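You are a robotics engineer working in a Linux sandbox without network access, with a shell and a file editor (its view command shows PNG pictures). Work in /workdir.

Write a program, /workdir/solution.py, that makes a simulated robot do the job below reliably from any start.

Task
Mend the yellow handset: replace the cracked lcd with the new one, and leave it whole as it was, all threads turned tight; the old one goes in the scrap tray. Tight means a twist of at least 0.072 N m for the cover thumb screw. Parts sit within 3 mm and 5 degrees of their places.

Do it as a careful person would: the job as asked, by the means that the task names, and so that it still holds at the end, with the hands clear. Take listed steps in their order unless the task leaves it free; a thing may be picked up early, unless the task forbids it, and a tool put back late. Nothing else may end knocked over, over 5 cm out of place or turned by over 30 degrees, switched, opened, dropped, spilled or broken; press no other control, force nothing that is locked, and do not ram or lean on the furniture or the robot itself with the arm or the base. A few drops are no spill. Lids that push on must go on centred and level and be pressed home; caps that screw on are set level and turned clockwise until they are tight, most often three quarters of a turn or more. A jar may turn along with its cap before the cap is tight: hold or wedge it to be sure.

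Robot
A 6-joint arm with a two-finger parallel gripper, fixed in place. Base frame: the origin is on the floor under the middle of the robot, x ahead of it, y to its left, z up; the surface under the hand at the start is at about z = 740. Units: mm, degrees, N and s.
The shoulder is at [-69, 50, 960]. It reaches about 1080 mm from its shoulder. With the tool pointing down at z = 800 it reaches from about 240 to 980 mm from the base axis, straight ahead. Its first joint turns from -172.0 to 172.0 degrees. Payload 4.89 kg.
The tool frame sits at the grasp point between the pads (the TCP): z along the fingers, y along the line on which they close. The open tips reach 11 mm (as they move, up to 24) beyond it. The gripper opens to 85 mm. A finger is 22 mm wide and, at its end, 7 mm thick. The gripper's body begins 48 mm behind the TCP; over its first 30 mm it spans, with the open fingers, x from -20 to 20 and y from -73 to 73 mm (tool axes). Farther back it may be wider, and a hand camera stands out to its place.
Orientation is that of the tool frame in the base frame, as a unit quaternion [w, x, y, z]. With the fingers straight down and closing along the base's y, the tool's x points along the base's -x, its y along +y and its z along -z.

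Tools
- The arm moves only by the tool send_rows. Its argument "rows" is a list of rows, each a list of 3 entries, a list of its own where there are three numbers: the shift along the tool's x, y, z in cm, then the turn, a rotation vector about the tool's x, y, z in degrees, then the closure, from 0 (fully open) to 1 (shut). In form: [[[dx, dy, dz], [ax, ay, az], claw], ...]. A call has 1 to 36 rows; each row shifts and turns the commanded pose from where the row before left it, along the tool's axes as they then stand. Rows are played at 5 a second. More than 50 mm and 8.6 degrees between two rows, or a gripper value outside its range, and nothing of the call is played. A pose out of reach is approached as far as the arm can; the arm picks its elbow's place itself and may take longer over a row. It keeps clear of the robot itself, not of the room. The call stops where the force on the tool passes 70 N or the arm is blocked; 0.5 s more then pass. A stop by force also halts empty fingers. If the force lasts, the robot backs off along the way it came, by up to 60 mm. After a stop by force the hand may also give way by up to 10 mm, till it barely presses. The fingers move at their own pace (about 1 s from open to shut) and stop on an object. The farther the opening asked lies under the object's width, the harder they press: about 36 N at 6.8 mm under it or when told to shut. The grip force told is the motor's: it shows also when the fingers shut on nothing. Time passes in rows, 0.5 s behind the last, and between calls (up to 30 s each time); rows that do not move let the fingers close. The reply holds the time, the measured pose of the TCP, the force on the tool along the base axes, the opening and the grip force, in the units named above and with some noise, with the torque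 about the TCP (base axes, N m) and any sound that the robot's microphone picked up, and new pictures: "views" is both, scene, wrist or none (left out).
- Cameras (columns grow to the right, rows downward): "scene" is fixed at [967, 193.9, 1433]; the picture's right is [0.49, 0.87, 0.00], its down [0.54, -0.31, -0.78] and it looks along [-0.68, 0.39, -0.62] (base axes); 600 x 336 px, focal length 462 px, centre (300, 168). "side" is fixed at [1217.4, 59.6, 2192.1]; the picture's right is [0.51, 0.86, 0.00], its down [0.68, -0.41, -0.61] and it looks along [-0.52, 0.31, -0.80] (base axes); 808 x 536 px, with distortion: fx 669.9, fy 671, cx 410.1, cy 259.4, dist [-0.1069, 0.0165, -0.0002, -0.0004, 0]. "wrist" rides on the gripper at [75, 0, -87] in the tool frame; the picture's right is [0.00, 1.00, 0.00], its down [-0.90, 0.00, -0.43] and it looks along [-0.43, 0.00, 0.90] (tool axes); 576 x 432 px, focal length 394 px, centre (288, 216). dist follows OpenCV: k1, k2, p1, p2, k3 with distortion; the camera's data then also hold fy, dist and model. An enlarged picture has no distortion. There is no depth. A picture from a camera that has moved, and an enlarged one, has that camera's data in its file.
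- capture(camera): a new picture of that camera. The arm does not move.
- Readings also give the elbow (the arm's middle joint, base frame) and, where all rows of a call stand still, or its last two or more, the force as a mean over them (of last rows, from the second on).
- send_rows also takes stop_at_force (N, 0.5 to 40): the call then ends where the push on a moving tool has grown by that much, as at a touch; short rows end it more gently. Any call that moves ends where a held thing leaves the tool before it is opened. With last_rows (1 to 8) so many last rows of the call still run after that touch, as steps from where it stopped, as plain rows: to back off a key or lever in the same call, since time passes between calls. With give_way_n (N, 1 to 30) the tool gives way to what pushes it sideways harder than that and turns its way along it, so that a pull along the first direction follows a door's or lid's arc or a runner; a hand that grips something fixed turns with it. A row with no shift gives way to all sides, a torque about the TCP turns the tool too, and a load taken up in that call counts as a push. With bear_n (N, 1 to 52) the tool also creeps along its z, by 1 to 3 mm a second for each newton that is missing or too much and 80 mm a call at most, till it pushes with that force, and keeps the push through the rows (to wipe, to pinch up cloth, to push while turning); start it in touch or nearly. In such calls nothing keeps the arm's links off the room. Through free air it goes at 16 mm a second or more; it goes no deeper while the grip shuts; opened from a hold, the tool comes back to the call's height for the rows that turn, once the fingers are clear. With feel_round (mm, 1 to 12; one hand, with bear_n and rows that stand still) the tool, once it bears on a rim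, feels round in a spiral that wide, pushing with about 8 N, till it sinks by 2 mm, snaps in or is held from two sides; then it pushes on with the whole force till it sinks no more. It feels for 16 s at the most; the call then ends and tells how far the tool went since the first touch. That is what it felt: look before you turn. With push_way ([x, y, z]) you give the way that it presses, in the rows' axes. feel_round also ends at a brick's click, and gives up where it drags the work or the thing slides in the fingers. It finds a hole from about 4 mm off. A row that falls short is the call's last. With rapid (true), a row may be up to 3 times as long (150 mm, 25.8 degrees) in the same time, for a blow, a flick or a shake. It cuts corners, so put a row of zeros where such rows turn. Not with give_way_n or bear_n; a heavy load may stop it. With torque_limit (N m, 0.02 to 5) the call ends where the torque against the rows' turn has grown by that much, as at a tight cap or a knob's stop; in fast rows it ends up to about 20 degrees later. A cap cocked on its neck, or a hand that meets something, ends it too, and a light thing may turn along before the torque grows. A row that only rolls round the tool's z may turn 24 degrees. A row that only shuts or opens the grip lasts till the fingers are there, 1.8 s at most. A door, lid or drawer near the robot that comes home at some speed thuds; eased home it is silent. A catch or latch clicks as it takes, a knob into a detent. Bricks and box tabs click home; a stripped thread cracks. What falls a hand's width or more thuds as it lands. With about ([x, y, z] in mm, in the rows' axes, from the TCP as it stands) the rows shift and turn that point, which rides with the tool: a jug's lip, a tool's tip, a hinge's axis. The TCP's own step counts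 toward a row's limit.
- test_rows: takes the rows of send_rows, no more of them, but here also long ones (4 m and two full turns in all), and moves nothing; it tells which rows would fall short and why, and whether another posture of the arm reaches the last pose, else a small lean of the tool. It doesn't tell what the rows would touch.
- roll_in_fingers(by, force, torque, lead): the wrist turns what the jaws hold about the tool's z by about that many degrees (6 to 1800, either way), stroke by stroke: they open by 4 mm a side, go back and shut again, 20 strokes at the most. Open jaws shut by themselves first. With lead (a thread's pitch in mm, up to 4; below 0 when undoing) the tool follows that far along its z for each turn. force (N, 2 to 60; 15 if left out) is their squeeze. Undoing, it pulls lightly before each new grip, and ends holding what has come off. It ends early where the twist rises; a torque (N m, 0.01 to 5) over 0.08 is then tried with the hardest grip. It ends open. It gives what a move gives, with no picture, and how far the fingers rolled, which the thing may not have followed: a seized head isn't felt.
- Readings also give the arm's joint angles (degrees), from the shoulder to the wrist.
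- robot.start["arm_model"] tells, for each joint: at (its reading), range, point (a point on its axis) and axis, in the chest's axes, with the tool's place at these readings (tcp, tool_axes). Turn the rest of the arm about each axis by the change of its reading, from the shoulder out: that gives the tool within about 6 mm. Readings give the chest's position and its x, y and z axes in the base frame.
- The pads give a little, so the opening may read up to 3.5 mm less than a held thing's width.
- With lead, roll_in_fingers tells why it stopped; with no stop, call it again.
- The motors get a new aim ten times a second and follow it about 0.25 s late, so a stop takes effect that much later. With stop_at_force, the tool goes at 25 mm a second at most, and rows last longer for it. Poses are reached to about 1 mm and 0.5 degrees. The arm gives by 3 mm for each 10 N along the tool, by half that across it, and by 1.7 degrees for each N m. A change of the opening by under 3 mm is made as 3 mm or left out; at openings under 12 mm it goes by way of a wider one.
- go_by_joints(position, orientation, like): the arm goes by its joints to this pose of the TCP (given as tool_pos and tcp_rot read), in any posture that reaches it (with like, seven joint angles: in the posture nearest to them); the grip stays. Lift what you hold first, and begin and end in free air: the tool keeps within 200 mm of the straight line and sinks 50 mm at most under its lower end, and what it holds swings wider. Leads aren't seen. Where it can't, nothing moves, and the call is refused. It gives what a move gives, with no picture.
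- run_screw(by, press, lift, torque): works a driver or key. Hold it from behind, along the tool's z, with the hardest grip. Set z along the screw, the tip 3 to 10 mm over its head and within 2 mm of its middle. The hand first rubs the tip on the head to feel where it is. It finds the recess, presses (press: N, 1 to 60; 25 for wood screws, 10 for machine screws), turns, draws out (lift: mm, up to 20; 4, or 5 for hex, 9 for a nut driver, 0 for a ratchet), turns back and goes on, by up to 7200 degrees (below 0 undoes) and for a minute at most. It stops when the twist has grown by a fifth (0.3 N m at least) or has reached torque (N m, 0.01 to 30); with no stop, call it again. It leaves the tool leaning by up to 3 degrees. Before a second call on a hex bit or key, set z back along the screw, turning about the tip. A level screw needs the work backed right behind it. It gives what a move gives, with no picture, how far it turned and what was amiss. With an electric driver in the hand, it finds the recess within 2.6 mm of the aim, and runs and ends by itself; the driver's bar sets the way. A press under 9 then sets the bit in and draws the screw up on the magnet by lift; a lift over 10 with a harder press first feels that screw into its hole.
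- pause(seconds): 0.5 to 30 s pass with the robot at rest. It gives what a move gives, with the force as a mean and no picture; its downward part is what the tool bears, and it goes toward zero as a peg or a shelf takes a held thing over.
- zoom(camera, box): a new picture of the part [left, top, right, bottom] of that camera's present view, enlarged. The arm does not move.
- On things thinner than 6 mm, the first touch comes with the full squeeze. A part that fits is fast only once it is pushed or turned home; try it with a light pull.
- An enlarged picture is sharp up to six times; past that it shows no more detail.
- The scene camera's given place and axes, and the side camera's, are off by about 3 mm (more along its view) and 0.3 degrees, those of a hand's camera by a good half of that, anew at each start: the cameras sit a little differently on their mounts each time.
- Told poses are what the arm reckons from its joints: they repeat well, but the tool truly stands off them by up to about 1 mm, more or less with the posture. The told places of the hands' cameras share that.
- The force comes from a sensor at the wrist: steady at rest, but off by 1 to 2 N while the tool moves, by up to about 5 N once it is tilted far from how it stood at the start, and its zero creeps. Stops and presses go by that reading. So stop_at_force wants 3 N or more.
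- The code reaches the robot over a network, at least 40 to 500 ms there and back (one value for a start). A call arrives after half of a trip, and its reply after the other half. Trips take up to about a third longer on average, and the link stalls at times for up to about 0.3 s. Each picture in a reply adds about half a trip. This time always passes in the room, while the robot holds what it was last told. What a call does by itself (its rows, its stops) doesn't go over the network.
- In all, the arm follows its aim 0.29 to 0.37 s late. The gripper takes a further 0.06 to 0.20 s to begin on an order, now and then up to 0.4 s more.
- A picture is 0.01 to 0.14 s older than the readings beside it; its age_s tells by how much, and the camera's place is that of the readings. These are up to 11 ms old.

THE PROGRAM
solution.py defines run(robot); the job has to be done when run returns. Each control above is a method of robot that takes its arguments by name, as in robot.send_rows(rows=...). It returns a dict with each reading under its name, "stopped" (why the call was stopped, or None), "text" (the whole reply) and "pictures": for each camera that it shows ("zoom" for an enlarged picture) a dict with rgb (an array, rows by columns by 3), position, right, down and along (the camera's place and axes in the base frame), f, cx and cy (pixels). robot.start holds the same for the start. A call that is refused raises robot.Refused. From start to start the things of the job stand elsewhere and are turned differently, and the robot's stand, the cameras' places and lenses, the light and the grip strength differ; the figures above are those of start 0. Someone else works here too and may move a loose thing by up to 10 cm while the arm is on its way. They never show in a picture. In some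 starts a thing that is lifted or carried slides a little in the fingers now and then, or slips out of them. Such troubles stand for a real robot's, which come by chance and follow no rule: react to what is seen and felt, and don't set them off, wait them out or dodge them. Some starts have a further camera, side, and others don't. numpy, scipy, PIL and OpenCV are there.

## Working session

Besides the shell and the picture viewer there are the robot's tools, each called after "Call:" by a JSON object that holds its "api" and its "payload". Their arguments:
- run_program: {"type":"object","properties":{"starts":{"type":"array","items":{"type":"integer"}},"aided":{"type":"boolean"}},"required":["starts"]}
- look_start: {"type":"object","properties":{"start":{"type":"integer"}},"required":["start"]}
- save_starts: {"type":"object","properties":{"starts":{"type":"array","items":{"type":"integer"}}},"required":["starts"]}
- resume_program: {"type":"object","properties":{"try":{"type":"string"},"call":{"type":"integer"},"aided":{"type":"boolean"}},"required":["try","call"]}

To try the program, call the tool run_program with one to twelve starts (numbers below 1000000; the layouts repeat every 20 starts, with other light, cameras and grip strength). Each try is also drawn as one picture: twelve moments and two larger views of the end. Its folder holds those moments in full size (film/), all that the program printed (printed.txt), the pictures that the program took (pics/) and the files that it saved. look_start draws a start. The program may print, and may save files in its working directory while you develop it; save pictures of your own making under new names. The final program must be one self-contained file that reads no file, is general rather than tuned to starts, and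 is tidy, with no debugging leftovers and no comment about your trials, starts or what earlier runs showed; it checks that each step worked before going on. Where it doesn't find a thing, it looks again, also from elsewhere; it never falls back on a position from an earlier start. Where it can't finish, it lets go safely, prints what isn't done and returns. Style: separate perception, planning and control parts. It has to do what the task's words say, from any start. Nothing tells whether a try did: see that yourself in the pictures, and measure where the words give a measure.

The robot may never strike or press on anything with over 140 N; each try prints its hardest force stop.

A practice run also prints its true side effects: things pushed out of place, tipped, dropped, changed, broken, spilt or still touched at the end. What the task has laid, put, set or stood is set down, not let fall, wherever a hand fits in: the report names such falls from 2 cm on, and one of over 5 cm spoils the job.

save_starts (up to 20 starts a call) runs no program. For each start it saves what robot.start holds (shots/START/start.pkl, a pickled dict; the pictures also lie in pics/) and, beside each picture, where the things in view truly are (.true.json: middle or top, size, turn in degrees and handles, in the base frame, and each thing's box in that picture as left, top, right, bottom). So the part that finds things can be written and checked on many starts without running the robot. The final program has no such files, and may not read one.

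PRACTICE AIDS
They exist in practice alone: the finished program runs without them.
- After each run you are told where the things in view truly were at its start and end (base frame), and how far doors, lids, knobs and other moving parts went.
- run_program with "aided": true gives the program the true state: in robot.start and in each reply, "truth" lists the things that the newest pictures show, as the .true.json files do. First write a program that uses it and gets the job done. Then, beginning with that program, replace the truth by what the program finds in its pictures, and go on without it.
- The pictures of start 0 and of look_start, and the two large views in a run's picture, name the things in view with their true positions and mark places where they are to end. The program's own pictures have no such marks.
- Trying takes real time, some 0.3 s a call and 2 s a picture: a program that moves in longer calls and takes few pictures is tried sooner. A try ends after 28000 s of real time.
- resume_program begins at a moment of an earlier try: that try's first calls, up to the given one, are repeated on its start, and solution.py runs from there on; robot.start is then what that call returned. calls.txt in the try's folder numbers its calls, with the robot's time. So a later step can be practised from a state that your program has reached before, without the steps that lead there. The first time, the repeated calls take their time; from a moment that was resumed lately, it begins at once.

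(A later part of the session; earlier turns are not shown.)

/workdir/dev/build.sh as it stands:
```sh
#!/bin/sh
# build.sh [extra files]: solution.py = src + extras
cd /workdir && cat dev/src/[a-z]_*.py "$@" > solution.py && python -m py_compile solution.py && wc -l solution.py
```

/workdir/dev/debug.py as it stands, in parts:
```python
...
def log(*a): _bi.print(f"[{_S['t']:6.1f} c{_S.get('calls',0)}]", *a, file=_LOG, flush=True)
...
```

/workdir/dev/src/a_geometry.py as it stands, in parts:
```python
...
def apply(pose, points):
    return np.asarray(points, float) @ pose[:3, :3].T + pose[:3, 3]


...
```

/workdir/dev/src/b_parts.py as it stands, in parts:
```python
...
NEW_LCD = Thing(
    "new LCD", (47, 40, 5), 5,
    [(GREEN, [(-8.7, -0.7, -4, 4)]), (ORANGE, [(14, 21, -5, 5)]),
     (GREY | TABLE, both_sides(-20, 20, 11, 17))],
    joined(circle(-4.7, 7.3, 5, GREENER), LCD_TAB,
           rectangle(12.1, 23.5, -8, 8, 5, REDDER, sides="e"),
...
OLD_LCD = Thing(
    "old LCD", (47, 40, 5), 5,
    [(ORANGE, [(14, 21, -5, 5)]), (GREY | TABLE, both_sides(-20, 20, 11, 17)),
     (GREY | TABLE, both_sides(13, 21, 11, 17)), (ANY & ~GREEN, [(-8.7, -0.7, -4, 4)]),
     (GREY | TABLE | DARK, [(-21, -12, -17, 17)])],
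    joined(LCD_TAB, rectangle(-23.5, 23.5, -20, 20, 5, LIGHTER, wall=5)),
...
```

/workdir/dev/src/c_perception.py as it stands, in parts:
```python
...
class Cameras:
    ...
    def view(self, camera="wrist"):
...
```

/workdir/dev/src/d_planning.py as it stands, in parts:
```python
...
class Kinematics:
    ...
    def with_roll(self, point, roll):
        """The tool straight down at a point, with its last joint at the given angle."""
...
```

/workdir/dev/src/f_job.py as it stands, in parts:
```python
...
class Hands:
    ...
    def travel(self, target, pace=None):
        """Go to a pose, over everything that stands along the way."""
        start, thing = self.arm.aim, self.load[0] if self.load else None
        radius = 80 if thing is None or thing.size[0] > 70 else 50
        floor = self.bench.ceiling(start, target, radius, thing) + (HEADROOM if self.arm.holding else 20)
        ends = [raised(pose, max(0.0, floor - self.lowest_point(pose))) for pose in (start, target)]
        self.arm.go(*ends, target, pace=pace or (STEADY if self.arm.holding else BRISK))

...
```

```bash
cd /workdir; cat dev/src/f_job.py; cat dev/debug.py
```

```text
# ======================================================================================
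# The job
# ======================================================================================

NOMINAL_TABLE = 740.0
FITTINGS = (TRAY, SHORT_REST, LONG_REST, STAND)     # these always stand flat on the table
SURVEY_POINTS = ((-120, -30), (170, -10), (0, -130), (-220, 60), (290, 40), (0, 110), (200, -160), (-200, -160))

SCREW_GRIP = 1.5 + tip_reach(SCREW_HEAD_WIDTH)      # of the TCP over the underside of the head
SCREW_OPENING = 25.0
ROLL_LIMIT = 165.0
TIGHT = 0.085       # N m, still left once the wrist has come to rest


class Hands:
    """Finding, picking up and setting down: the skills that the steps of the job share."""

    def __init__(self, robot):
        self.arm = Arm(robot)
        self.kinematics = self.arm.kinematics
        self.cameras = Cameras(robot, self.arm)
        self.bench = None
        self.load = None    # the thing in the fingers, and its pose in the tool's frame

    # ---- getting about

    def lowest_point(self, tool):
        points = hand_points(self.arm.gap)
        if self.load:
            points = np.r_[points, apply(self.load[1], self.load[0].corners)]
        return apply(tool, points)[:, 2].min()

    def travel(self, target, pace=None):
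        """Go to a pose, over everything that stands along the way."""
        start, thing = self.arm.aim, self.load[0] if self.load else None
        radius = 80 if thing is None or thing.size[0] > 70 else 50
        floor = self.bench.ceiling(start, target, radius, thing) + (HEADROOM if self.arm.holding else 20)
        ends = [raised(pose, max(0.0, floor - self.lowest_point(pose))) for pose in (start, target)]
        self.arm.go(*ends, target, pace=pace or (STEADY if self.arm.holding else BRISK))

    def clear_above(self, tool):
        """The pose straight above this one at which the hand and its load pass over all near it."""
        floor = self.bench.ceiling(tool, tool, 80, self.load[0] if self.load else None) + HEADROOM
        return raised(tool, max(10.0, floor - self.lowest_point(tool)))

    def look_at(self, point, height, yaw=None, sideways=0.0):
        yaw = yaw_of(self.arm.aim) if yaw is None else yaw
        tool = plan_look(self.kinematics, point, height, yaw, sideways)
        if tool is None:
            return None
        if not self.arm.holding:
            self.arm.claw = 0.0
        self.travel(tool)
        return self.cameras.view()

    def along_handset(self):
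        """The yaw along the handset that leaves the last joint the most room."""
        def roll(yaw):
            joints = self.kinematics.solve(level(apply(self.bench.handset, (0, 0, 100)), yaw) @ DOWN)
            return np.inf if joints is None else abs(joints[6]) + (yaw != yaws[0]) * 120
        yaws = [yaw_of(self.bench.handset) + turn for turn in (0, 180)]
        return min(yaws, key=roll)

    # ---- finding

    def spot_things(self, view, things, centre, radius):
        """Note roughly where those of the things lie that the view shows."""
        found = []
        for thing in things:
            for pose in search(view, thing, (*centre[:2], self.bench.table), radius):
                if thing in FITTINGS:
                    checked = best_fit(thing, [pose], [view], LYING_FLAT)
                    pose = checked and checked.pose
                if pose is not None and self.bench.within_workplace(pose):
                    self.bench.poses[thing] = pose
                    found.append(thing)
                    break
        return found

    def survey(self, wanted, least=1):
        """Look over the bench from above, from one place after another, till the wanted
        things are seen."""
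        missing = set(wanted)
        for count, (x, y) in enumerate(SURVEY_POINTS):
            if count >= least and not missing:
                break
            point = apply(self.bench.handset, (x, y, 0))
            view = self.look_at(point, 280, self.along_handset())
            if view is not None:
                self.bench.note_bare_table(view)
                unknown = {thing for thing in FITTINGS if thing not in self.bench.poses}
                missing -= set(self.spot_things(view, missing | unknown, point, 300))
        return missing

    def measure(self, thing, guess):
        """Look closely for a thing at or near the guess; its pose, or None."""
        yaw = min((yaw_of(guess) + turn for turn in (0, 180)),
                  key=lambda yaw: abs(wrap(yaw - self.along_handset())))
        if thing in (STAND, TRAY):
            yaw = self.along_handset()
        first = self.look_at(apply(guess, (0, 0, thing.face)), 105, yaw)
        if first is None:
            return None
        found = fit(thing, guess, [first], ANY_POSE)
        if merit(found) > 0.8 and max(offset(thing, found.pose, guess)) < 2.5:
            return fit(thing, guess, [first], LYING_FLAT).pose
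        for rough in search(first, thing, place_of(guess), 130, least=0.4):
            views = [self.look_at(apply(rough, (0, 0, thing.face)), 105, yaw, side) for side in (-45, 45)]
            views = [view for view in views if view is not None]
            found = best_fit(thing, self.stereo_guesses(thing, rough, views), views, ANY_POSE)
            if found is not None:
                self.spot_neighbours(views, found.pose, thing)
                return self.flattened(thing, found.pose, views)
        return None

    def stereo_guesses(self, thing, rough, views):
        """First guesses for a thing that may lie higher than was thought, or aslant."""
        guesses = []
        for height, view in itertools.product((0, 7, 14, 22, 32, 42), views):
            centre = (*place_of(rough)[:2], self.bench.table + height)
            guesses += search(view, thing, centre, 30, most=1, least=0.3)
        return guesses

    def flattened(self, thing, pose, views):
        """A thing that is found as good as flat on the table is taken to be just that."""
        flat = level((*place_of(pose)[:2], self.bench.table), yaw_of(pose))
        if offset(thing, pose, flat)[1] < 1.5:
            return fit(thing, flat, views, LYING_FLAT).pose
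        return pose

    def spot_neighbours(self, views, pose, beside):
        """Measure the loose things next to a thing anew, as they may be in the fingers' way."""
        centre = (*place_of(pose)[:2], self.bench.table)
        for thing in (SHORT_REST, STAND, TRAY):
            known = self.bench.poses.get(thing)
            if thing is beside:
                continue
            guesses = [guess for view in views for guess in search(view, thing, centre, 100, least=0.45)]
            if known is not None and np.linalg.norm(place_of(known) - centre) < 100:
                guesses.append(known)
            found = best_fit(thing, guesses, views, LYING_FLAT)
            if found is not None:
                self.bench.poses[thing] = found.pose

    def locate(self, thing):
        """Where a thing is now: it is sought where it was last seen, then all over the bench."""
        for _ in range(3):
            if thing in self.bench.poses:
                pose = self.measure(thing, self.bench.poses[thing])
                if pose is not None:
                    self.bench.poses[thing] = pose
                    return pose
                del self.bench.poses[thing]
            self.survey([thing])
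        raise Failure(f"the {thing.name} is not to be found")

    def confirm(self, thing):
        """One more look from where the hand is, since loose things may get moved."""
        found = fit(thing, self.bench.poses[thing], [self.cameras.view()], LYING_FLAT)
        if found.support < 0.55 or offset(thing, found.pose, self.bench.poses[thing])[0] > 4:
            raise Setback(f"the {thing.name} is no longer where it was")
        self.bench.poses[thing] = found.pose
        return found.pose

    # ---- picking up and setting down

    def pick(self, thing, grip):
        arm = self.arm
        arm.claw = 1 - grip.opening / FULL_GAP
        self.travel(self.bench.poses[thing] @ grip.tool @ shift(z=-HOVER))
        tool = self.confirm(thing) @ grip.tool
        arm.settle(tool @ shift(z=-14))
        approach = tool[:3, 2]
        arm.feel(approach * ((place_of(tool) - place_of(arm.tool)) @ approach), force=4)
        if (place_of(tool) - place_of(arm.tool)) @ approach > 2.0:
            raise Setback(f"the fingers met something on their way to the {thing.name}")
        if not arm.grasp(grip.width, squeeze=6):
            raise Setback(f"the fingers did not get hold of the {thing.name}")
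        self.load = thing, inv(arm.tool) @ self.bench.poses[thing]
        if arm.feel((0, 0, max(12.0, self.clear_above(arm.aim)[2, 3] - arm.aim[2, 3])), force=15, creep=0):
            raise Setback(f"the {thing.name} is caught")
        self.check_load()

    def check_load(self):
        """See how the thing lies in the fingers now; returns its pose in the tool's frame."""
        thing, held = self.load
        view = self.cameras.view()
        tool = self.cameras.tool_of(view)
        slack = (10, 0.5, 5, 0.5, 15, 0.5) if abs(held[1, 1]) > 0.7 else (0.5, 10, 5, 15, 0.5, 0.5)
        found = fit(thing, tool @ held, [view], slack)
        if found.support < 0.75:
            slid = [tool @ shift(x, 0, z) @ spin(y=pitch) @ held
                    for x, z, pitch in itertools.product((0, -6, 6), (0, 4), (0, -10, 10))]
            found = max((fit(thing, guess, [view], slack) for guess in slid), key=merit)
        if found.support > 0.55:
            self.load = thing, inv(tool) @ found.pose
        return self.load[1]

    def let_go(self):
        """Open the fingers, note where the thing stays behind, and draw the hand away."""
        arm = self.arm
        if self.load:
            self.bench.poses[self.load[0]] = arm.tool @ self.load[1]
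        self.load = None
        arm.jaws(min(FULL_GAP, arm.gap + 11))
        arm.go(arm.aim @ shift(z=-HOVER), pace=STEADY / 2)

    def set_down(self, place, floor):
        """Lower the load at a place till it, or the fingers, rest on a floor of that height."""
        arm = self.arm
        self.travel(self.clear_above(place @ inv(self.load[1])))
        tool = place @ inv(self.check_load())
        tool = raised(tool, floor - self.lowest_point(tool))
        arm.go(raised(tool, arm.aim[2, 3] - tool[2, 3]), pace=STEADY)
        arm.lower_to(tool[2, 3] - 3.5, force=3.5, creep=9)
        if arm.tool[2, 3] > tool[2, 3] + 2.8:
            arm.rise(20)
            return False
        self.let_go()
        return True

    def lay_on_table(self):
        thing = self.load[0]
        for _ in range(4):
            spot = self.bench.plan_spot(thing, self.load[1], self.arm.tool @ self.load[1])
            if self.set_down(spot, self.bench.table):
                self.bench.poses[thing] = level((*place_of(self.bench.poses[thing])[:2], self.bench.table),
                                                yaw_of(self.bench.poses[thing]))
                return
            self.bench.note_obstacle(spot, thing.size[0] / 2)
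        raise Failure(f"the {thing.name} cannot be set down")

    def move_to_table(self, thing):
        grip = self.bench.plan_grip(thing, self.bench.poses[thing], yaw_of(self.arm.aim))
        if grip is None:
            raise Setback(f"there is no room for the fingers at the {thing.name}")
        self.pick(thing, grip)
        self.lay_on_table()


class Repair(Hands):
    """The steps of the job. Each one looks first, so that it can be begun again."""

    def __init__(self, robot):
        super().__init__(robot)
        self.holes = {}     # for each post, the hole of the stand that holds its screw

    def steps(self):
        yield "finding the handset", self.find_handset
        yield "looking over the bench", self.look_over_bench
        for post in POSTS:
            yield "taking out a thumb screw", lambda: self.take_out_screw(post)
        for thing in (COVER, CHASSIS, BOARD):
            yield f"taking off the {thing.name}", lambda: self.lay_aside(thing)
        yield "scrapping the old LCD", self.scrap_old_lcd
        for thing in (NEW_LCD, BOARD, CHASSIS, COVER):
            yield f"fitting the {thing.name}", lambda: self.put_in(thing)
        for post in POSTS:
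            yield "putting in a thumb screw", lambda: self.put_in_screw(post)

    # ---- before the work

    def handset_candidates(self):
        """Places where the cameras see something like the back cover; pictures of it are among them."""
        centre = (300, 450, NOMINAL_TABLE + COVER.seat[2])
        for camera in self.cameras.fixed + ["wrist"]:
            yield from search(self.cameras.view(camera), COVER, centre, 650, least=0.5)
        for bearing in range(0, 121, 30):
            point = apply(spin(z=bearing), (680, 0, centre[2]))
            self.arm.go(plan_look(self.kinematics, point, 300, bearing))
            yield from search(self.cameras.view(), COVER, point, 300, least=0.5)

    def find_handset(self):
        arm = self.arm
        arm.claw = 0.0
        arm.rise(max(0.0, NOMINAL_TABLE + 310 - arm.aim[2, 3]))
        for rough in self.handset_candidates():
            high = plan_look(self.kinematics, place_of(rough), 280, self.kinematics.bearing(rough))
            if high is None:
                continue
            arm.go(high)
            view = self.cameras.view()
            found = best_fit(COVER, search(view, COVER, place_of(rough), 80), [view], LYING_FLAT)
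            if found is not None:
                self.cameras.keep_tint(view)
                return self.measure_handset(found.pose)
        raise Setback("the handset is not to be seen")

    def measure_handset(self, cover):
        """Feel the cover's height and see it from three sides, which also sets the camera right."""
        arm = self.arm
        self.cameras.correction = np.eye(4)
        arm.claw = 0.0
        views, poses = [], []
        for roll in (90, 0, -90):
            arm.go(self.kinematics.with_roll(apply(cover, (0, 0, 110)), roll))
            views.append(self.cameras.view())
            found = best_fit(COVER, search(views[-1], COVER, place_of(cover), 20), views[-1:], (20, 20, 4, 0.3, 0.3, 20))
            if found is None:
                raise Setback("the back cover cannot be measured")
            poses.append(found.pose)
        arm.claw = 1 - 15 / FULL_GAP
        arm.go(raised(arm.aim, -60))
        if not arm.lower_to(cover[2, 3] + COVER.size[2] + 14, force=3.5, creep=20):
            raise Setback("the back cover is not at the height where it was seen")
        underside = arm.tool[2, 3] - tip_reach(arm.gap) - COVER.size[2]
        arm.rise(40)
        guess = level((*place_of(poses[0])[:2], underside), yaw_of(poses[0]))
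        cover, self.cameras.correction = calibrate(COVER, guess, poses, views)
        handset = level(place_of(cover), yaw_of(cover)) @ inv(shift(*COVER.seat))
        self.bench = Bench(self.kinematics, handset)

    def look_over_bench(self):
        """Find the loose things; a new LCD that lies in the way is put down on its own."""
        self.survey([TRAY, NEW_LCD], least=3)
        pose = self.locate(NEW_LCD)
        if self.bench.room(apply(pose, NEW_LCD.corners * (1.5, 1.5, 0) + (0, 0, 1)), NEW_LCD) < 5 \
                or pose[2, 3] > self.bench.table + 1:
            self.move_to_table(NEW_LCD)

    # ---- the layers of the handset

    def lay_aside(self, thing):
        pose = self.locate(thing)
        x, y, z = np.abs(apply(inv(self.bench.handset) @ pose, thing.corners)).T
        if z.min() > 1.5 or tilt_of(pose) > 2 or np.maximum(x - 88, y - 42).min() < 15:
            self.move_to_table(thing)

    def scrap_old_lcd(self):
        tray = self.locate(TRAY)
        grip = self.bench.plan_grip(OLD_LCD, self.locate(OLD_LCD), self.along_handset())
        if grip is None:
            raise Setback("there is no room for the fingers at the old LCD")
        self.pick(OLD_LCD, grip)
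        place = self.bench.plan_scrap_place(self.load[1], yaw_of(self.arm.tool @ self.load[1]))
        if not self.set_down(place, self.bench.table + TRAY_FLOOR):
            raise Setback("the old LCD met something above the tray's floor")

    def put_in(self, thing):
        arm, seat = self.arm, self.bench.seat(thing)
        pose = self.locate(thing)
        if self.bench.in_seat(thing, pose):
            return
        grip = self.bench.plan_grip(thing, pose, self.along_handset(), to_seat=True)
        if grip is None:
            self.move_to_table(thing)
            raise Setback(f"the {thing.name} had to be laid flat first")
        self.pick(thing, grip)
        self.travel(self.clear_above(seat @ inv(self.load[1])))
        tool = seat @ inv(self.check_load())
        start = max(10.0, self.bench.table + POST_TOP + 4 - seat[2, 3]) if thing is not NEW_LCD else 10.0
        for x, y in ((0, 0), (1, 0), (-1, 0), (0, 1), (0, -1)):
            arm.settle(seat @ shift(x, y, start) @ inv(seat) @ tool)
            arm.lower_to(tool[2, 3] - 1.5, force=7, creep=start + 2)
            if arm.tool[2, 3] < tool[2, 3] + 1.3:
                break
        self.let_go()
        if not self.bench.in_seat(thing, self.locate(thing)):
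            raise Setback(f"the {thing.name} is not down in its seat")

    # ---- the thumb screws

    def screw_tool(self, head, roll):
        """The tool's pose for gripping a screw whose head has its underside at this point."""
        return self.kinematics.with_roll(head + (0, 0, SCREW_GRIP), roll)

    def grip_screw(self):
        if not self.arm.grasp(SCREW_HEAD_WIDTH, squeeze=8):
            raise Setback("the fingers did not get hold of the screw")

    def reach_screw(self, head, roll):
        arm, tool = self.arm, self.screw_tool(head, roll)
        arm.claw = 1 - SCREW_OPENING / FULL_GAP
        self.travel(raised(tool, HOVER))
        arm.settle(raised(tool, 12))
        if arm.lower_to(tool[2, 3], force=4):
            raise Setback("the fingers met something on their way to the screw")

    def insert_screw(self, head, roll):
        """Carry the held screw to a hole and feel it in till its head is down at this point."""
        arm, tool = self.arm, self.screw_tool(head, roll)
        self.travel(raised(tool, SCREW_SHANK + 14))
        ring = [(radius * np.cos(angle), radius * np.sin(angle))
                for radius, count in ((0, 1), (1.2, 6), (2.4, 10))
                for angle in np.arange(count) * 2 * np.pi / count]
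        for x, y in ring:
            arm.settle(shift(x, y, 9) @ tool)
            arm.lower_to(tool[2, 3] - 3, force=3.5, creep=12)
            if arm.tool[2, 3] < tool[2, 3] + 1.6:
                return
        raise Setback("the screw does not find its hole")

    def take_out_screw(self, post):
        arm = self.arm
        self.locate(STAND)
        self.reach_screw(apply(self.bench.handset, (post, 0, COVER_TOP)), ROLL_LIMIT)
        for stroke in range(12):
            self.grip_screw()
            turned = arm.roll(-ROLL_LIMIT - arm.joints[6])
            if stroke >= 6:
                height = arm.aim[2, 3]
                if not arm.feel((0, 0, 3.5), force=4.5):
                    break
                arm.go(raised(arm.aim, height - arm.aim[2, 3]))
            arm.jaws(SCREW_OPENING)
            if stroke < 6:
                arm.rise(-turned / 360 * SCREW_PITCH)
            arm.roll(ROLL_LIMIT - arm.joints[6])
        else:
            raise Failure("a thumb screw does not come off its thread")
        del self.bench.screws[post]
        arm.rise(SCREW_SHANK + HEADROOM + 2, SLOW)
        hole = next(x for x in STAND_HOLES if x not in self.holes.values())
        head = apply(self.bench.poses[STAND], (hole, 0, STAND.size[2]))
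        self.insert_screw(head, arm.joints[6].clip(-140, 140))
        self.holes[post], self.bench.screws[post] = hole, shift(*head)
        self.let_go()

    def put_in_screw(self, post):
        arm = self.arm
        stand = self.locate(STAND)
        self.reach_screw(apply(stand, (self.holes[post], 0, STAND.size[2])), -60)
        self.grip_screw()
        arm.jaws(SCREW_OPENING)
        arm.roll(-90)
        self.grip_screw()
        del self.bench.screws[post]
        arm.rise(SCREW_SHANK + HEADROOM, SLOW)
        seated = apply(self.bench.handset, (post, 0, COVER_TOP))
        self.insert_screw(seated + (0, 0, SCREW_TRAVEL), -ROLL_LIMIT)
        self.bench.screws[post] = shift(*seated)
        for stroke in range(12):
            wanted = ROLL_LIMIT - arm.joints[6]
            turned = arm.roll(wanted, torque_limit=0.07)
            if turned < wanted - 5:
                break
            arm.jaws(SCREW_OPENING)
            arm.go(raised(arm.aim, max(-turned / 360 * SCREW_PITCH, seated[2] + SCREW_GRIP - arm.aim[2, 3])))
            arm.roll(-ROLL_LIMIT - arm.joints[6])
            self.grip_screw()
        else:
            raise Setback("the screw turns without getting tight")
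        self.tighten()
        self.let_go()

    def tighten(self):
        arm = self.arm
        arm.jaws(SCREW_OPENING)
        arm.roll(-100 - arm.joints[6])
        idle = arm.resting_twist()
        self.grip_screw()
        firm = 0
        for _ in range(25):
            arm.roll(8)
            firm = firm + 1 if arm.torque[2] - idle >= TIGHT else 0
            if firm == 2:
                return
        raise Setback("the screw does not get tight")

    # ---- when a step goes wrong

    def make_safe(self):
        """Get the fingers empty, by setting down what they hold, and clear of the work."""
        if self.load and self.arm.holding:
            self.lay_on_table()
            return
        if self.load:
            thing, held = self.load
            fallen = self.arm.tool @ held
            self.bench.poses[thing] = level((*place_of(fallen)[:2], self.bench.table), yaw_of(fallen))
            self.load = None
        self.arm.jaws(min(FULL_GAP, self.arm.gap + 11))
        self.arm.go(self.arm.aim @ shift(z=-HOVER), pace=STEADY / 2)

    def persist(self, name, step):
        for _ in range(5):
            try:
                return step()
            except Setback as trouble:
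                print(f"While {name}: {trouble}.")
                self.make_safe()
        raise Failure("it went wrong five times")


def run(robot):
    repair = Repair(robot)
    for name, step in repair.steps():
        try:
            repair.persist(name, step)
        except (Failure, Setback, robot.Refused) as trouble:
            print(f"Not done, from {name} on: {trouble}.")
            break
    else:
        print("The handset is mended.")
    repair.arm.rise(100)


# ---------------------------------------------------------------- development hooks
import pickle as _pk, builtins as _bi, traceback as _tb
np.set_printoptions(precision=2, suppress=True, linewidth=200)
_LOG = open('log.txt', 'w'); _S = {'n': 0, 't': 0, 'truth': {}}
def log(*a): _bi.print(f"[{_S['t']:6.1f} c{_S.get('calls',0)}]", *a, file=_LOG, flush=True)
def print(*a): _bi.print(f"[{_S['t']:.0f}]", *a); log('##', *a)
def _show(T):
    r = turn_of(spin(z=-yaw_of(T)) @ (T if T[2, 2] > 0 else T @ DOWN)); return f"{place_of(T)} y{yaw_of(T):.2f} t{r[0]:.1f},{r[1]:.1f}"
class _Robot:
    def __init__(s, r): s.r = r; s.start = r.start; s.Refused = r.Refused
    def __getattr__(s, k):
        f = getattr(s.r, k)
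        def g(**kw):
            rep = f(**kw); _S['calls'] = _S.get('calls', 0) + 1; _S['t'] = rep.get('t', _S['t']); _S['rep'] = rep
            if 'tool_pos' in rep:
                ex = [l for l in rep['text'].split('\n') if not l.startswith(('t:', 'tool_pos', 'tcp_rot', 'wrist_force', 'torque:', 'finger_', 'elbow', 'chest', 'joint', 'mean force'))]
                log(f"    {k}{len(kw.get('rows', []))} { {a: b for a, b in kw.items() if a != 'rows'} or ''} p={rep['tool_pos']} j6={rep['joint angles'][6]} F={rep['wrist_force']} Tz={rep['torque'][2]} gap={rep['finger_gap']} ff={rep['finger_force']}", *ex)
            return rep
        return g
_view = Cameras.view
def _v(self, camera='wrist'):
    v = _view(self, camera); _S['n'] += 1; rep = _S['rep']; pic = rep['pictures'][camera]; n = f"v{_S['n']:03d}"
    b = _S['job'].bench
    _pk.dump(dict(pic=pic, truth=rep.get('truth'), pose=v.pose, tint=v.tint, clear=np.packbits(v.clear), gap=self.arm.gap, tool=self.tool_of(v), mount=self.mount, corr=self.correction,
                  handset=b and b.handset, poses=b and {t.name: p for t, p in b.poses.items()}, load=_S['job'].load and (_S['job'].load[0].name, _S['job'].load[1])), open(n + '.pkl', 'wb'))
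    for t in rep.get('truth') or []: _S['truth'][t['name']] = t
    v.name = n; log('  view', n, camera); return v
Cameras.view = _v
_NAMES = {'back cover': 'handset back cover', 'chassis': 'handset chassis', 'new LCD': 'new lcd', 'screw stand': 'screw stand', 'scrap tray': 'scrap tray', 'main board': 'main board', 'old LCD': 'cracked lcd'}
def _truth(thing):
    for k, t in _S['truth'].items():
        if _NAMES.get(thing.name, '?') in k: return f"truth {t.get('centre')} y{t.get('yaw')} t{t.get('tilt')}"
    return ''
_fit = fit
def fit(thing, guess, views, slack, *a, **k):
    f = _fit(thing, guess, views, slack, *a, **k)
    log(f"      fit {thing.name} {[getattr(v,'name','') for v in views]} {_show(f.pose)} sup {f.support:.2f} seen {f.seen:.2f}"); return f
def _wrap(cls, name):
    f = getattr(cls, name)
    def g(self, *a, **k):
        d = lambda x: x.name if isinstance(x, Thing) else _show(x) if isinstance(x, np.ndarray) and x.shape == (4, 4) else f"Grip({_show(x.tool)} w{x.width} o{x.opening})" if isinstance(x, Grip) else str(x)[:60]
        log('>', name, *map(d, a)); r = f(self, *a, **k)
        if r is not None: log('<', name, d(r), _truth(a[0]) if a and isinstance(a[0], Thing) else '')
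        return r
    setattr(cls, name, g)
for _n in 'survey locate confirm pick check_load set_down let_go measure_handset lay_aside scrap_old_lcd put_in take_out_screw put_in_screw insert_screw tighten make_safe'.split():
    if hasattr(Repair, _n): _wrap(Repair, _n)
for _n in 'plan_grip plan_spot plan_scrap_place'.split(): _wrap(Bench, _n)
_wrap(Arm, 'settle')
_init = Repair.__init__
def _i(self, robot): _S['job'] = self; _init(self, robot)
Repair.__init__ = _i
_run = run
def run(robot):
    try: _run(_Robot(robot))
    except Exception: log(_tb.format_exc()); raise
```

```bash
cd /workdir; cat dev/pt.py; cat > dev/collect.py <<'EOF'


# ---------------------------------------------------------------- collect multi-view data of each layer
def _collect(self, thing):
    if thing.name in _S.setdefault('collected', set()): return
    _S['collected'].add(thing.name)
    log('COLLECT', thing.name)
    self.arm.claw = 0.0
    top = apply(self.bench.poses[thing], (0, 0, thing.size[2]))
    for roll in (-135, -45, 45, 135):
        try:
            self.travel(self.kinematics.with_roll(top + (0, 0, 85), roll)); v = self.cameras.view(); log('COLLECTED', thing.name, v.name)
        except Failure: pass
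def _before(name, thing_of):
    f = getattr(Repair, name)
    def g(self, *a):
        _collect(self, thing_of(*a)); return f(self, *a)
    setattr(Repair, name, g)
_before('lay_aside', lambda t: t)
_before('scrap_old_lcd', lambda: OLD_LCD)
_before('put_in', lambda t: NEW_LCD)
EOF
sh dev/build.sh dev/debug.py dev/collect.py
```

```text
# offline helpers
import sys,pickle,time,glob,json
exec(''.join(open(f).read() for f in sorted(glob.glob('/workdir/dev/src/[a-d]_*.py'))))
np.set_printoptions(precision=2,suppress=True,linewidth=200)
RUNS='/workdir/runs/'
MOUNT=np.eye(4); MOUNT[:3,3]=75,0,-87
_a=np.radians(25.4); MOUNT[:3,:3]=np.array([[0,1,0],[-np.cos(_a),0,-np.sin(_a)],[-np.sin(_a),0,np.cos(_a)]]).T
def mkview(f,gap=85,tint=None,corr=np.eye(4)):
    d=pickle.load(open(RUNS+f+'.pkl','rb')); p=d['pic']; c=camera_pose(p)
    v=View(p,c@corr,table_tint(p['rgb']) if tint is None else tint); v.tool=c@inv(MOUNT); v.hide_fingers(v.tool,gap); v.rep=d['rep']; v.raw=p['rgb']; return v
def tint_of(f): return table_tint(pickle.load(open(RUNS+f+'.pkl','rb'))['pic']['rgb'])
PAL={0:(0,0,0),TABLE:(120,160,190),GREY:(230,230,230),DARK:(60,60,60),YELLOW:(0,230,255),ORANGE:(0,130,255),RED:(0,0,220),GREEN:(0,200,0),CYAN:(220,200,0),BLUE:(255,0,0),OTHER:(255,0,255)}
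def classes(v):
    o=np.zeros(v.rgb.shape,'u1')
    for k,c in PAL.items(): o[v.colours==k]=c
    return o
def draw(v,items,s=1,mask=True):
    im=v.raw[:,:,::-1].copy(); im=(255*(im/255.)**0.7).astype('u1')
    if mask: im[v.clear==0]=im[v.clear==0]//2+np.array([60,0,60],'u1')
    im=cv2.resize(im,None,fx=s,fy=s,interpolation=cv2.INTER_CUBIC)
    for th,T in items:
        pts,tg,ac,n=match_edges(v,th.edges,T,0.8)
        for p in v.project(apply(T,th.edges.points)): cv2.circle(im,tuple(np.round((p+.5)*s-.5).astype(int)),0 if s==1 else 1,(0,0,255),-1)
        pp=v.project(apply(T,pts)); ok=np.abs(((pp-tg)*ac).sum(1))<0.5
        for p in pp[ok]: cv2.circle(im,tuple(np.round((p+.5)*s-.5).astype(int)),0 if s==1 else 1,(0,255,0),-1)
    return im
def mont(ims,cols,out='/workdir/pics/m1.png'):
    h=max(i.shape[0] for i in ims); w=max(i.shape[1] for i in ims)
    ims=[np.pad(i,((0,h-i.shape[0]),(0,w-i.shape[1]),(0,0))) for i in ims]
    while len(ims)%cols: ims.append(ims[0]*0)
    cv2.imwrite(out,np.vstack([np.hstack(ims[i:i+cols]) for i in range(0,len(ims),cols)]))
def show(T): 
    r=turn_of(spin(z=-yaw_of(T))@T); return f"{place_of(T)} yaw {yaw_of(T):.2f} tilt {r[0]:.1f},{r[1]:.1f}"
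def sf(f): return f"{show(f.pose)} sup {f.support:.2f} seen {f.seen:.2f}"
def resid(th,pairs,verbose=True):
    # mean signed miss per straight/round edge group: positive = found edge lies outside the model's
    E=th.edges; keys=[]
    for p,n in zip(E.points,E.normals):
        keys.append((round(float(n[0])),round(float(n[1])),round(float(p@n),1),float(p[2])) if max(abs(n))>0.9999 else ('circ',int(np.sign(n[0]))*(abs(n[0])>.7),int(np.sign(n[1]))*(abs(n[1])>.7),round(p[0]/20)))
    out={}
    for v,T in pairs:
        pts,tg,ac,_=match_edges(v,E,T,0.8); m=-((v.project(apply(T,pts))-tg)*ac).sum(1); d={}
        for p,mm in zip(pts,m):
            k=keys[int(np.argmin(np.abs(E.points-p).sum(1)))]; d.setdefault(k,[]).append(mm)
        for k in dict.fromkeys(keys): out.setdefault(k,[]).append(np.median(d[k]) if len(d.get(k,[]))>=3 else np.nan)
    for k,v in out.items():
        if not np.all(np.isnan(v)): print('  ',k,np.array(v))
1500 solution.py
```

Call:
{"api": "run_program", "payload": {"starts": [0,2,3,9], "aided": true}}

```text
start 0: the program ran to its end; ended at 488 s after 280 calls; force stops 0; side effects: hs lcd old is still touched; picture: runs/017_start0/film.png
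truly, at the start (base frame, mm): new lcd middle [498.0, 438.0, 754.0], turned 159.0 degrees; handset chassis middle [390.0, 555.0, 768.0], turned 0.0 degrees; handset back cover middle [390.0, 555.0, 778.0], turned 0.0 degrees; handset front cover middle [390.0, 555.0, 770.0], turned 0.0 degrees; cover thumb screw middle [334.0, 555.0, 784.0], turned 0.0 degrees; cover thumb screw middle [443.0, 555.0, 784.0], turned 0.0 degrees; scrap top [590.0, 670.0, 744.0], turned 0.0 degrees; parts rest middle [190.0, 645.0, 746.0], turned 0.0 degrees; screw stand middle [390.0, 670.0, 746.0], turned 0.0 degrees; leaflet middle [390.0, 914.0, 873.0], turned 0.0 degrees
truly, at the end (base frame, mm): new lcd middle [497.0, 363.0, 742.0], turned 180.0 degrees; handset main board middle [232.0, 438.0, 742.0], turned 0.0 degrees; handset chassis middle [384.0, 355.0, 747.0], turned 0.0 degrees; handset battery middle [383.0, 355.0, 755.0], turned 0.0 degrees; handset back cover middle [383.0, 448.0, 745.0], turned 0.0 degrees; handset front cover middle [390.0, 554.0, 771.0], turned 0.0 degrees; loudspeaker middle [343.0, 355.0, 756.0], turned 0.0 degrees; handset camera middle [423.0, 355.0, 756.0], turned 0.0 degrees; cover thumb screw middle [374.0, 669.0, 753.0], turned 127.0 degrees; cover thumb screw middle [407.0, 669.0, 753.0], turned 136.0 degrees; cracked lcd middle [412.0, 553.0, 890.0], turned 0.0 degrees; scrap top [590.0, 670.0, 744.0], turned 0.0 degrees; screw stand middle [390.0, 670.0, 746.0], turned 0.0 degrees; parts rest middle [508.0, 469.0, 746.0], turned 11.0 degrees; scrap tray middle [590.0, 670.0, 752.0], turned 0.0 degrees; parts rest middle [190.0, 645.0, 746.0], turned 0.0 degrees
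[362] While taking off the chassis: the chassis is caught.
[485] Not done, from scrapping the old LCD on: there is no place in the scrap tray that the hand can reach.

start 2: the program crashed; ended at 529 s after 284 calls; force stops 0; side effects: hs lcd old is still touched; picture: runs/017_start2/film.png
truly, at the start (base frame, mm): new lcd middle [582.0, 467.0, 754.0], turned 37.0 degrees; handset chassis middle [440.0, 555.0, 768.0], turned 0.0 degrees; handset back cover middle [440.0, 555.0, 778.0], turned 0.0 degrees; handset front cover middle [440.0, 555.0, 770.0], turned 0.0 degrees; cover thumb screw middle [384.0, 555.0, 784.0], turned 0.0 degrees; cover thumb screw middle [493.0, 555.0, 784.0], turned 0.0 degrees; scrap top [640.0, 670.0, 744.0], turned 0.0 degrees; parts rest middle [561.0, 439.0, 746.0], turned 0.0 degrees
truly, at the end (base frame, mm): new lcd middle [651.0, 467.0, 742.0], turned 0.0 degrees; handset main board middle [287.0, 439.0, 742.0], turned 0.0 degrees; handset chassis middle [621.0, 555.0, 747.0], turned 0.0 degrees; handset battery middle [619.0, 555.0, 755.0], turned 0.0 degrees; handset back cover middle [440.0, 448.0, 745.0], turned 0.0 degrees; handset front cover middle [440.0, 555.0, 770.0], turned 0.0 degrees; loudspeaker middle [579.0, 555.0, 756.0], turned 0.0 degrees; handset camera middle [659.0, 555.0, 756.0], turned 0.0 degrees; cover thumb screw middle [422.0, 671.0, 753.0], turned 128.0 degrees; cover thumb screw middle [456.0, 671.0, 753.0], turned 131.0 degrees; cracked lcd middle [752.0, 626.0, 836.0], turned 0.0 degrees; scrap top [640.0, 670.0, 744.0], turned 0.0 degrees; scrap tray middle [640.0, 670.0, 752.0], turned 0.0 degrees; replacement screen middle [925.0, 628.0, 753.0], turned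 0.0 degrees; parts rest middle [925.0, 625.0, 746.0], turned 0.0 degrees; slim battery middle [925.0, 715.0, 754.0], turned 0.0 degrees
[60] While looking over the bench: the new LCD is no longer where it was.
[519] While scrapping the old LCD: the old LCD met something above the tray's floor.
[526] Not done, from scrapping the old LCD on: the arm does not get to where it is sent.
Traceback (most recent call last):
  File "solution.py", line 1478, in run
    try: _run(_Robot(robot))
         ~~~~^^^^^^^^^^^^^^^
  File "solution.py", line 1421, in run
    repair.arm.rise(100)
    ~~~~~~~~~~~~~~~^^^^^
  File "solution.py", line 896, in rise
    self.go(raised(self.aim, height), pace=pace)
    ~~~~~~~^^^^^^^^^^^^^^^^^^^^^^^^^^^^^^^^^^^^^
  File "solution.py", line 866, in go
    raise Setback("the arm does not get to where it is sent")
<run_path>.Setback: the arm does not get to where it is sent

start 3: the program ran to its end; ended at 491 s after 260 calls; force stops 0; side effects: none; picture: runs/017_start3/film.png
truly, at the start (base frame, mm): new lcd middle [23.0, 630.0, 742.0], turned -123.0 degrees; handset chassis middle [103.0, 753.0, 768.0], turned -45.0 degrees; handset back cover middle [103.0, 753.0, 778.0], turned -45.0 degrees; handset front cover middle [103.0, 753.0, 770.0], turned -45.0 degrees; cover thumb screw middle [63.0, 793.0, 784.0], turned -45.0 degrees; cover thumb screw middle [140.0, 716.0, 784.0], turned -45.0 degrees; scrap top [325.0, 693.0, 744.0], turned -45.0 degrees
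truly, at the end (base frame, mm): new lcd middle [8.0, 720.0, 742.0], turned -123.0 degrees; handset main board middle [142.0, 638.0, 747.0], turned -40.0 degrees; handset chassis middle [-29.0, 569.0, 747.0], turned -45.0 degrees; handset battery middle [-30.0, 570.0, 755.0], turned -45.0 degrees; handset back cover middle [76.0, 625.0, 745.0], turned -43.0 degrees; handset front cover middle [103.0, 753.0, 770.0], turned -45.0 degrees; loudspeaker middle [-58.0, 598.0, 756.0], turned -45.0 degrees; handset camera middle [-2.0, 542.0, 756.0], turned -45.0 degrees; cover thumb screw middle [198.0, 822.0, 753.0], turned 69.0 degrees; cover thumb screw middle [172.0, 846.0, 753.0], turned 93.0 degrees; cracked lcd middle [118.0, 738.0, 764.0], turned -45.0 degrees; scrap top [325.0, 693.0, 744.0], turned -45.0 degrees; parts rest middle [226.0, 608.0, 746.0], turned -45.0 degrees; screw stand middle [184.0, 834.0, 746.0], turned -45.0 degrees; scrap tray middle [325.0, 693.0, 752.0], turned -45.0 degrees; leaflet middle [417.0, 876.0, 873.0], turned -37.0 degrees
[56] While looking over the bench: the new LCD is no longer where it was.
[462] While taking off the main board: it slipped out of the fingers.
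[470] While taking off the main board: there is no room for the fingers at the main board.
[477] While taking off the main board: there is no room for the fingers at the main board.
[481] While taking off the main board: there is no room for the fingers at the main board.
[486] While taking off the main board: there is no room for the fingers at the main board.
[489] Not done, from taking off the main board on: it went wrong five times.

start 9: the program ran to its end; ended at 654 s after 382 calls; force stops 0; side effects: none; picture: runs/017_start9/film.png
truly, at the start (base frame, mm): new lcd middle [605.0, 192.0, 742.0], turned -126.0 degrees; handset chassis middle [605.0, 460.0, 768.0], turned -90.0 degrees; handset back cover middle [605.0, 460.0, 778.0], turned -90.0 degrees; handset front cover middle [605.0, 460.0, 770.0], turned -90.0 degrees; cover thumb screw middle [605.0, 516.0, 784.0], turned -90.0 degrees; cover thumb screw middle [605.0, 407.0, 784.0], turned -90.0 degrees; scrap top [497.0, 454.0, 744.0], turned 79.0 degrees; scrap tray middle [497.0, 454.0, 752.0], turned 79.0 degrees; parts rest middle [590.0, 270.0, 746.0], turned -90.0 degrees; screw stand middle [720.0, 460.0, 746.0], turned -90.0 degrees; parts rest middle [695.0, 660.0, 746.0], turned -90.0 degrees
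truly, at the end (base frame, mm): new lcd middle [604.0, 438.0, 766.0], turned -90.0 degrees; handset main board middle [379.0, 503.0, 742.0], turned -90.0 degrees; handset chassis middle [483.0, 298.0, 747.0], turned -90.0 degrees; handset battery middle [483.0, 300.0, 755.0], turned -90.0 degrees; handset back cover middle [484.0, 608.0, 745.0], turned -90.0 degrees; handset front cover middle [605.0, 460.0, 771.0], turned -90.0 degrees; loudspeaker middle [483.0, 340.0, 756.0], turned -90.0 degrees; handset camera middle [483.0, 260.0, 756.0], turned -90.0 degrees; cover thumb screw middle [720.0, 444.0, 753.0], turned 22.0 degrees; cover thumb screw middle [720.0, 477.0, 753.0], turned 34.0 degrees; cracked lcd middle [495.0, 452.0, 746.0], turned -101.0 degrees; scrap top [497.0, 454.0, 744.0], turned 79.0 degrees; scrap tray middle [497.0, 454.0, 752.0], turned 79.0 degrees; screw stand middle [720.0, 460.0, 746.0], turned -90.0 degrees; parts rest middle [590.0, 270.0, 746.0], turned -90.0 degrees; parts rest middle [695.0, 660.0, 746.0], turned -90.0 degrees
[360] While taking off the chassis: the chassis is caught.
[540] While fitting the new LCD: the new LCD is not down in its seat.
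[555] While fitting the new LCD: the fingers did not get hold of the new LCD.
[571] While fitting the new LCD: the fingers did not get hold of the new LCD.
[634] While fitting the new LCD: the new LCD is not down in its seat.
[649] While fitting the new LCD: the fingers did not get hold of the new LCD.
[652] Not done, from fitting the new LCD on: it went wrong five times.
```

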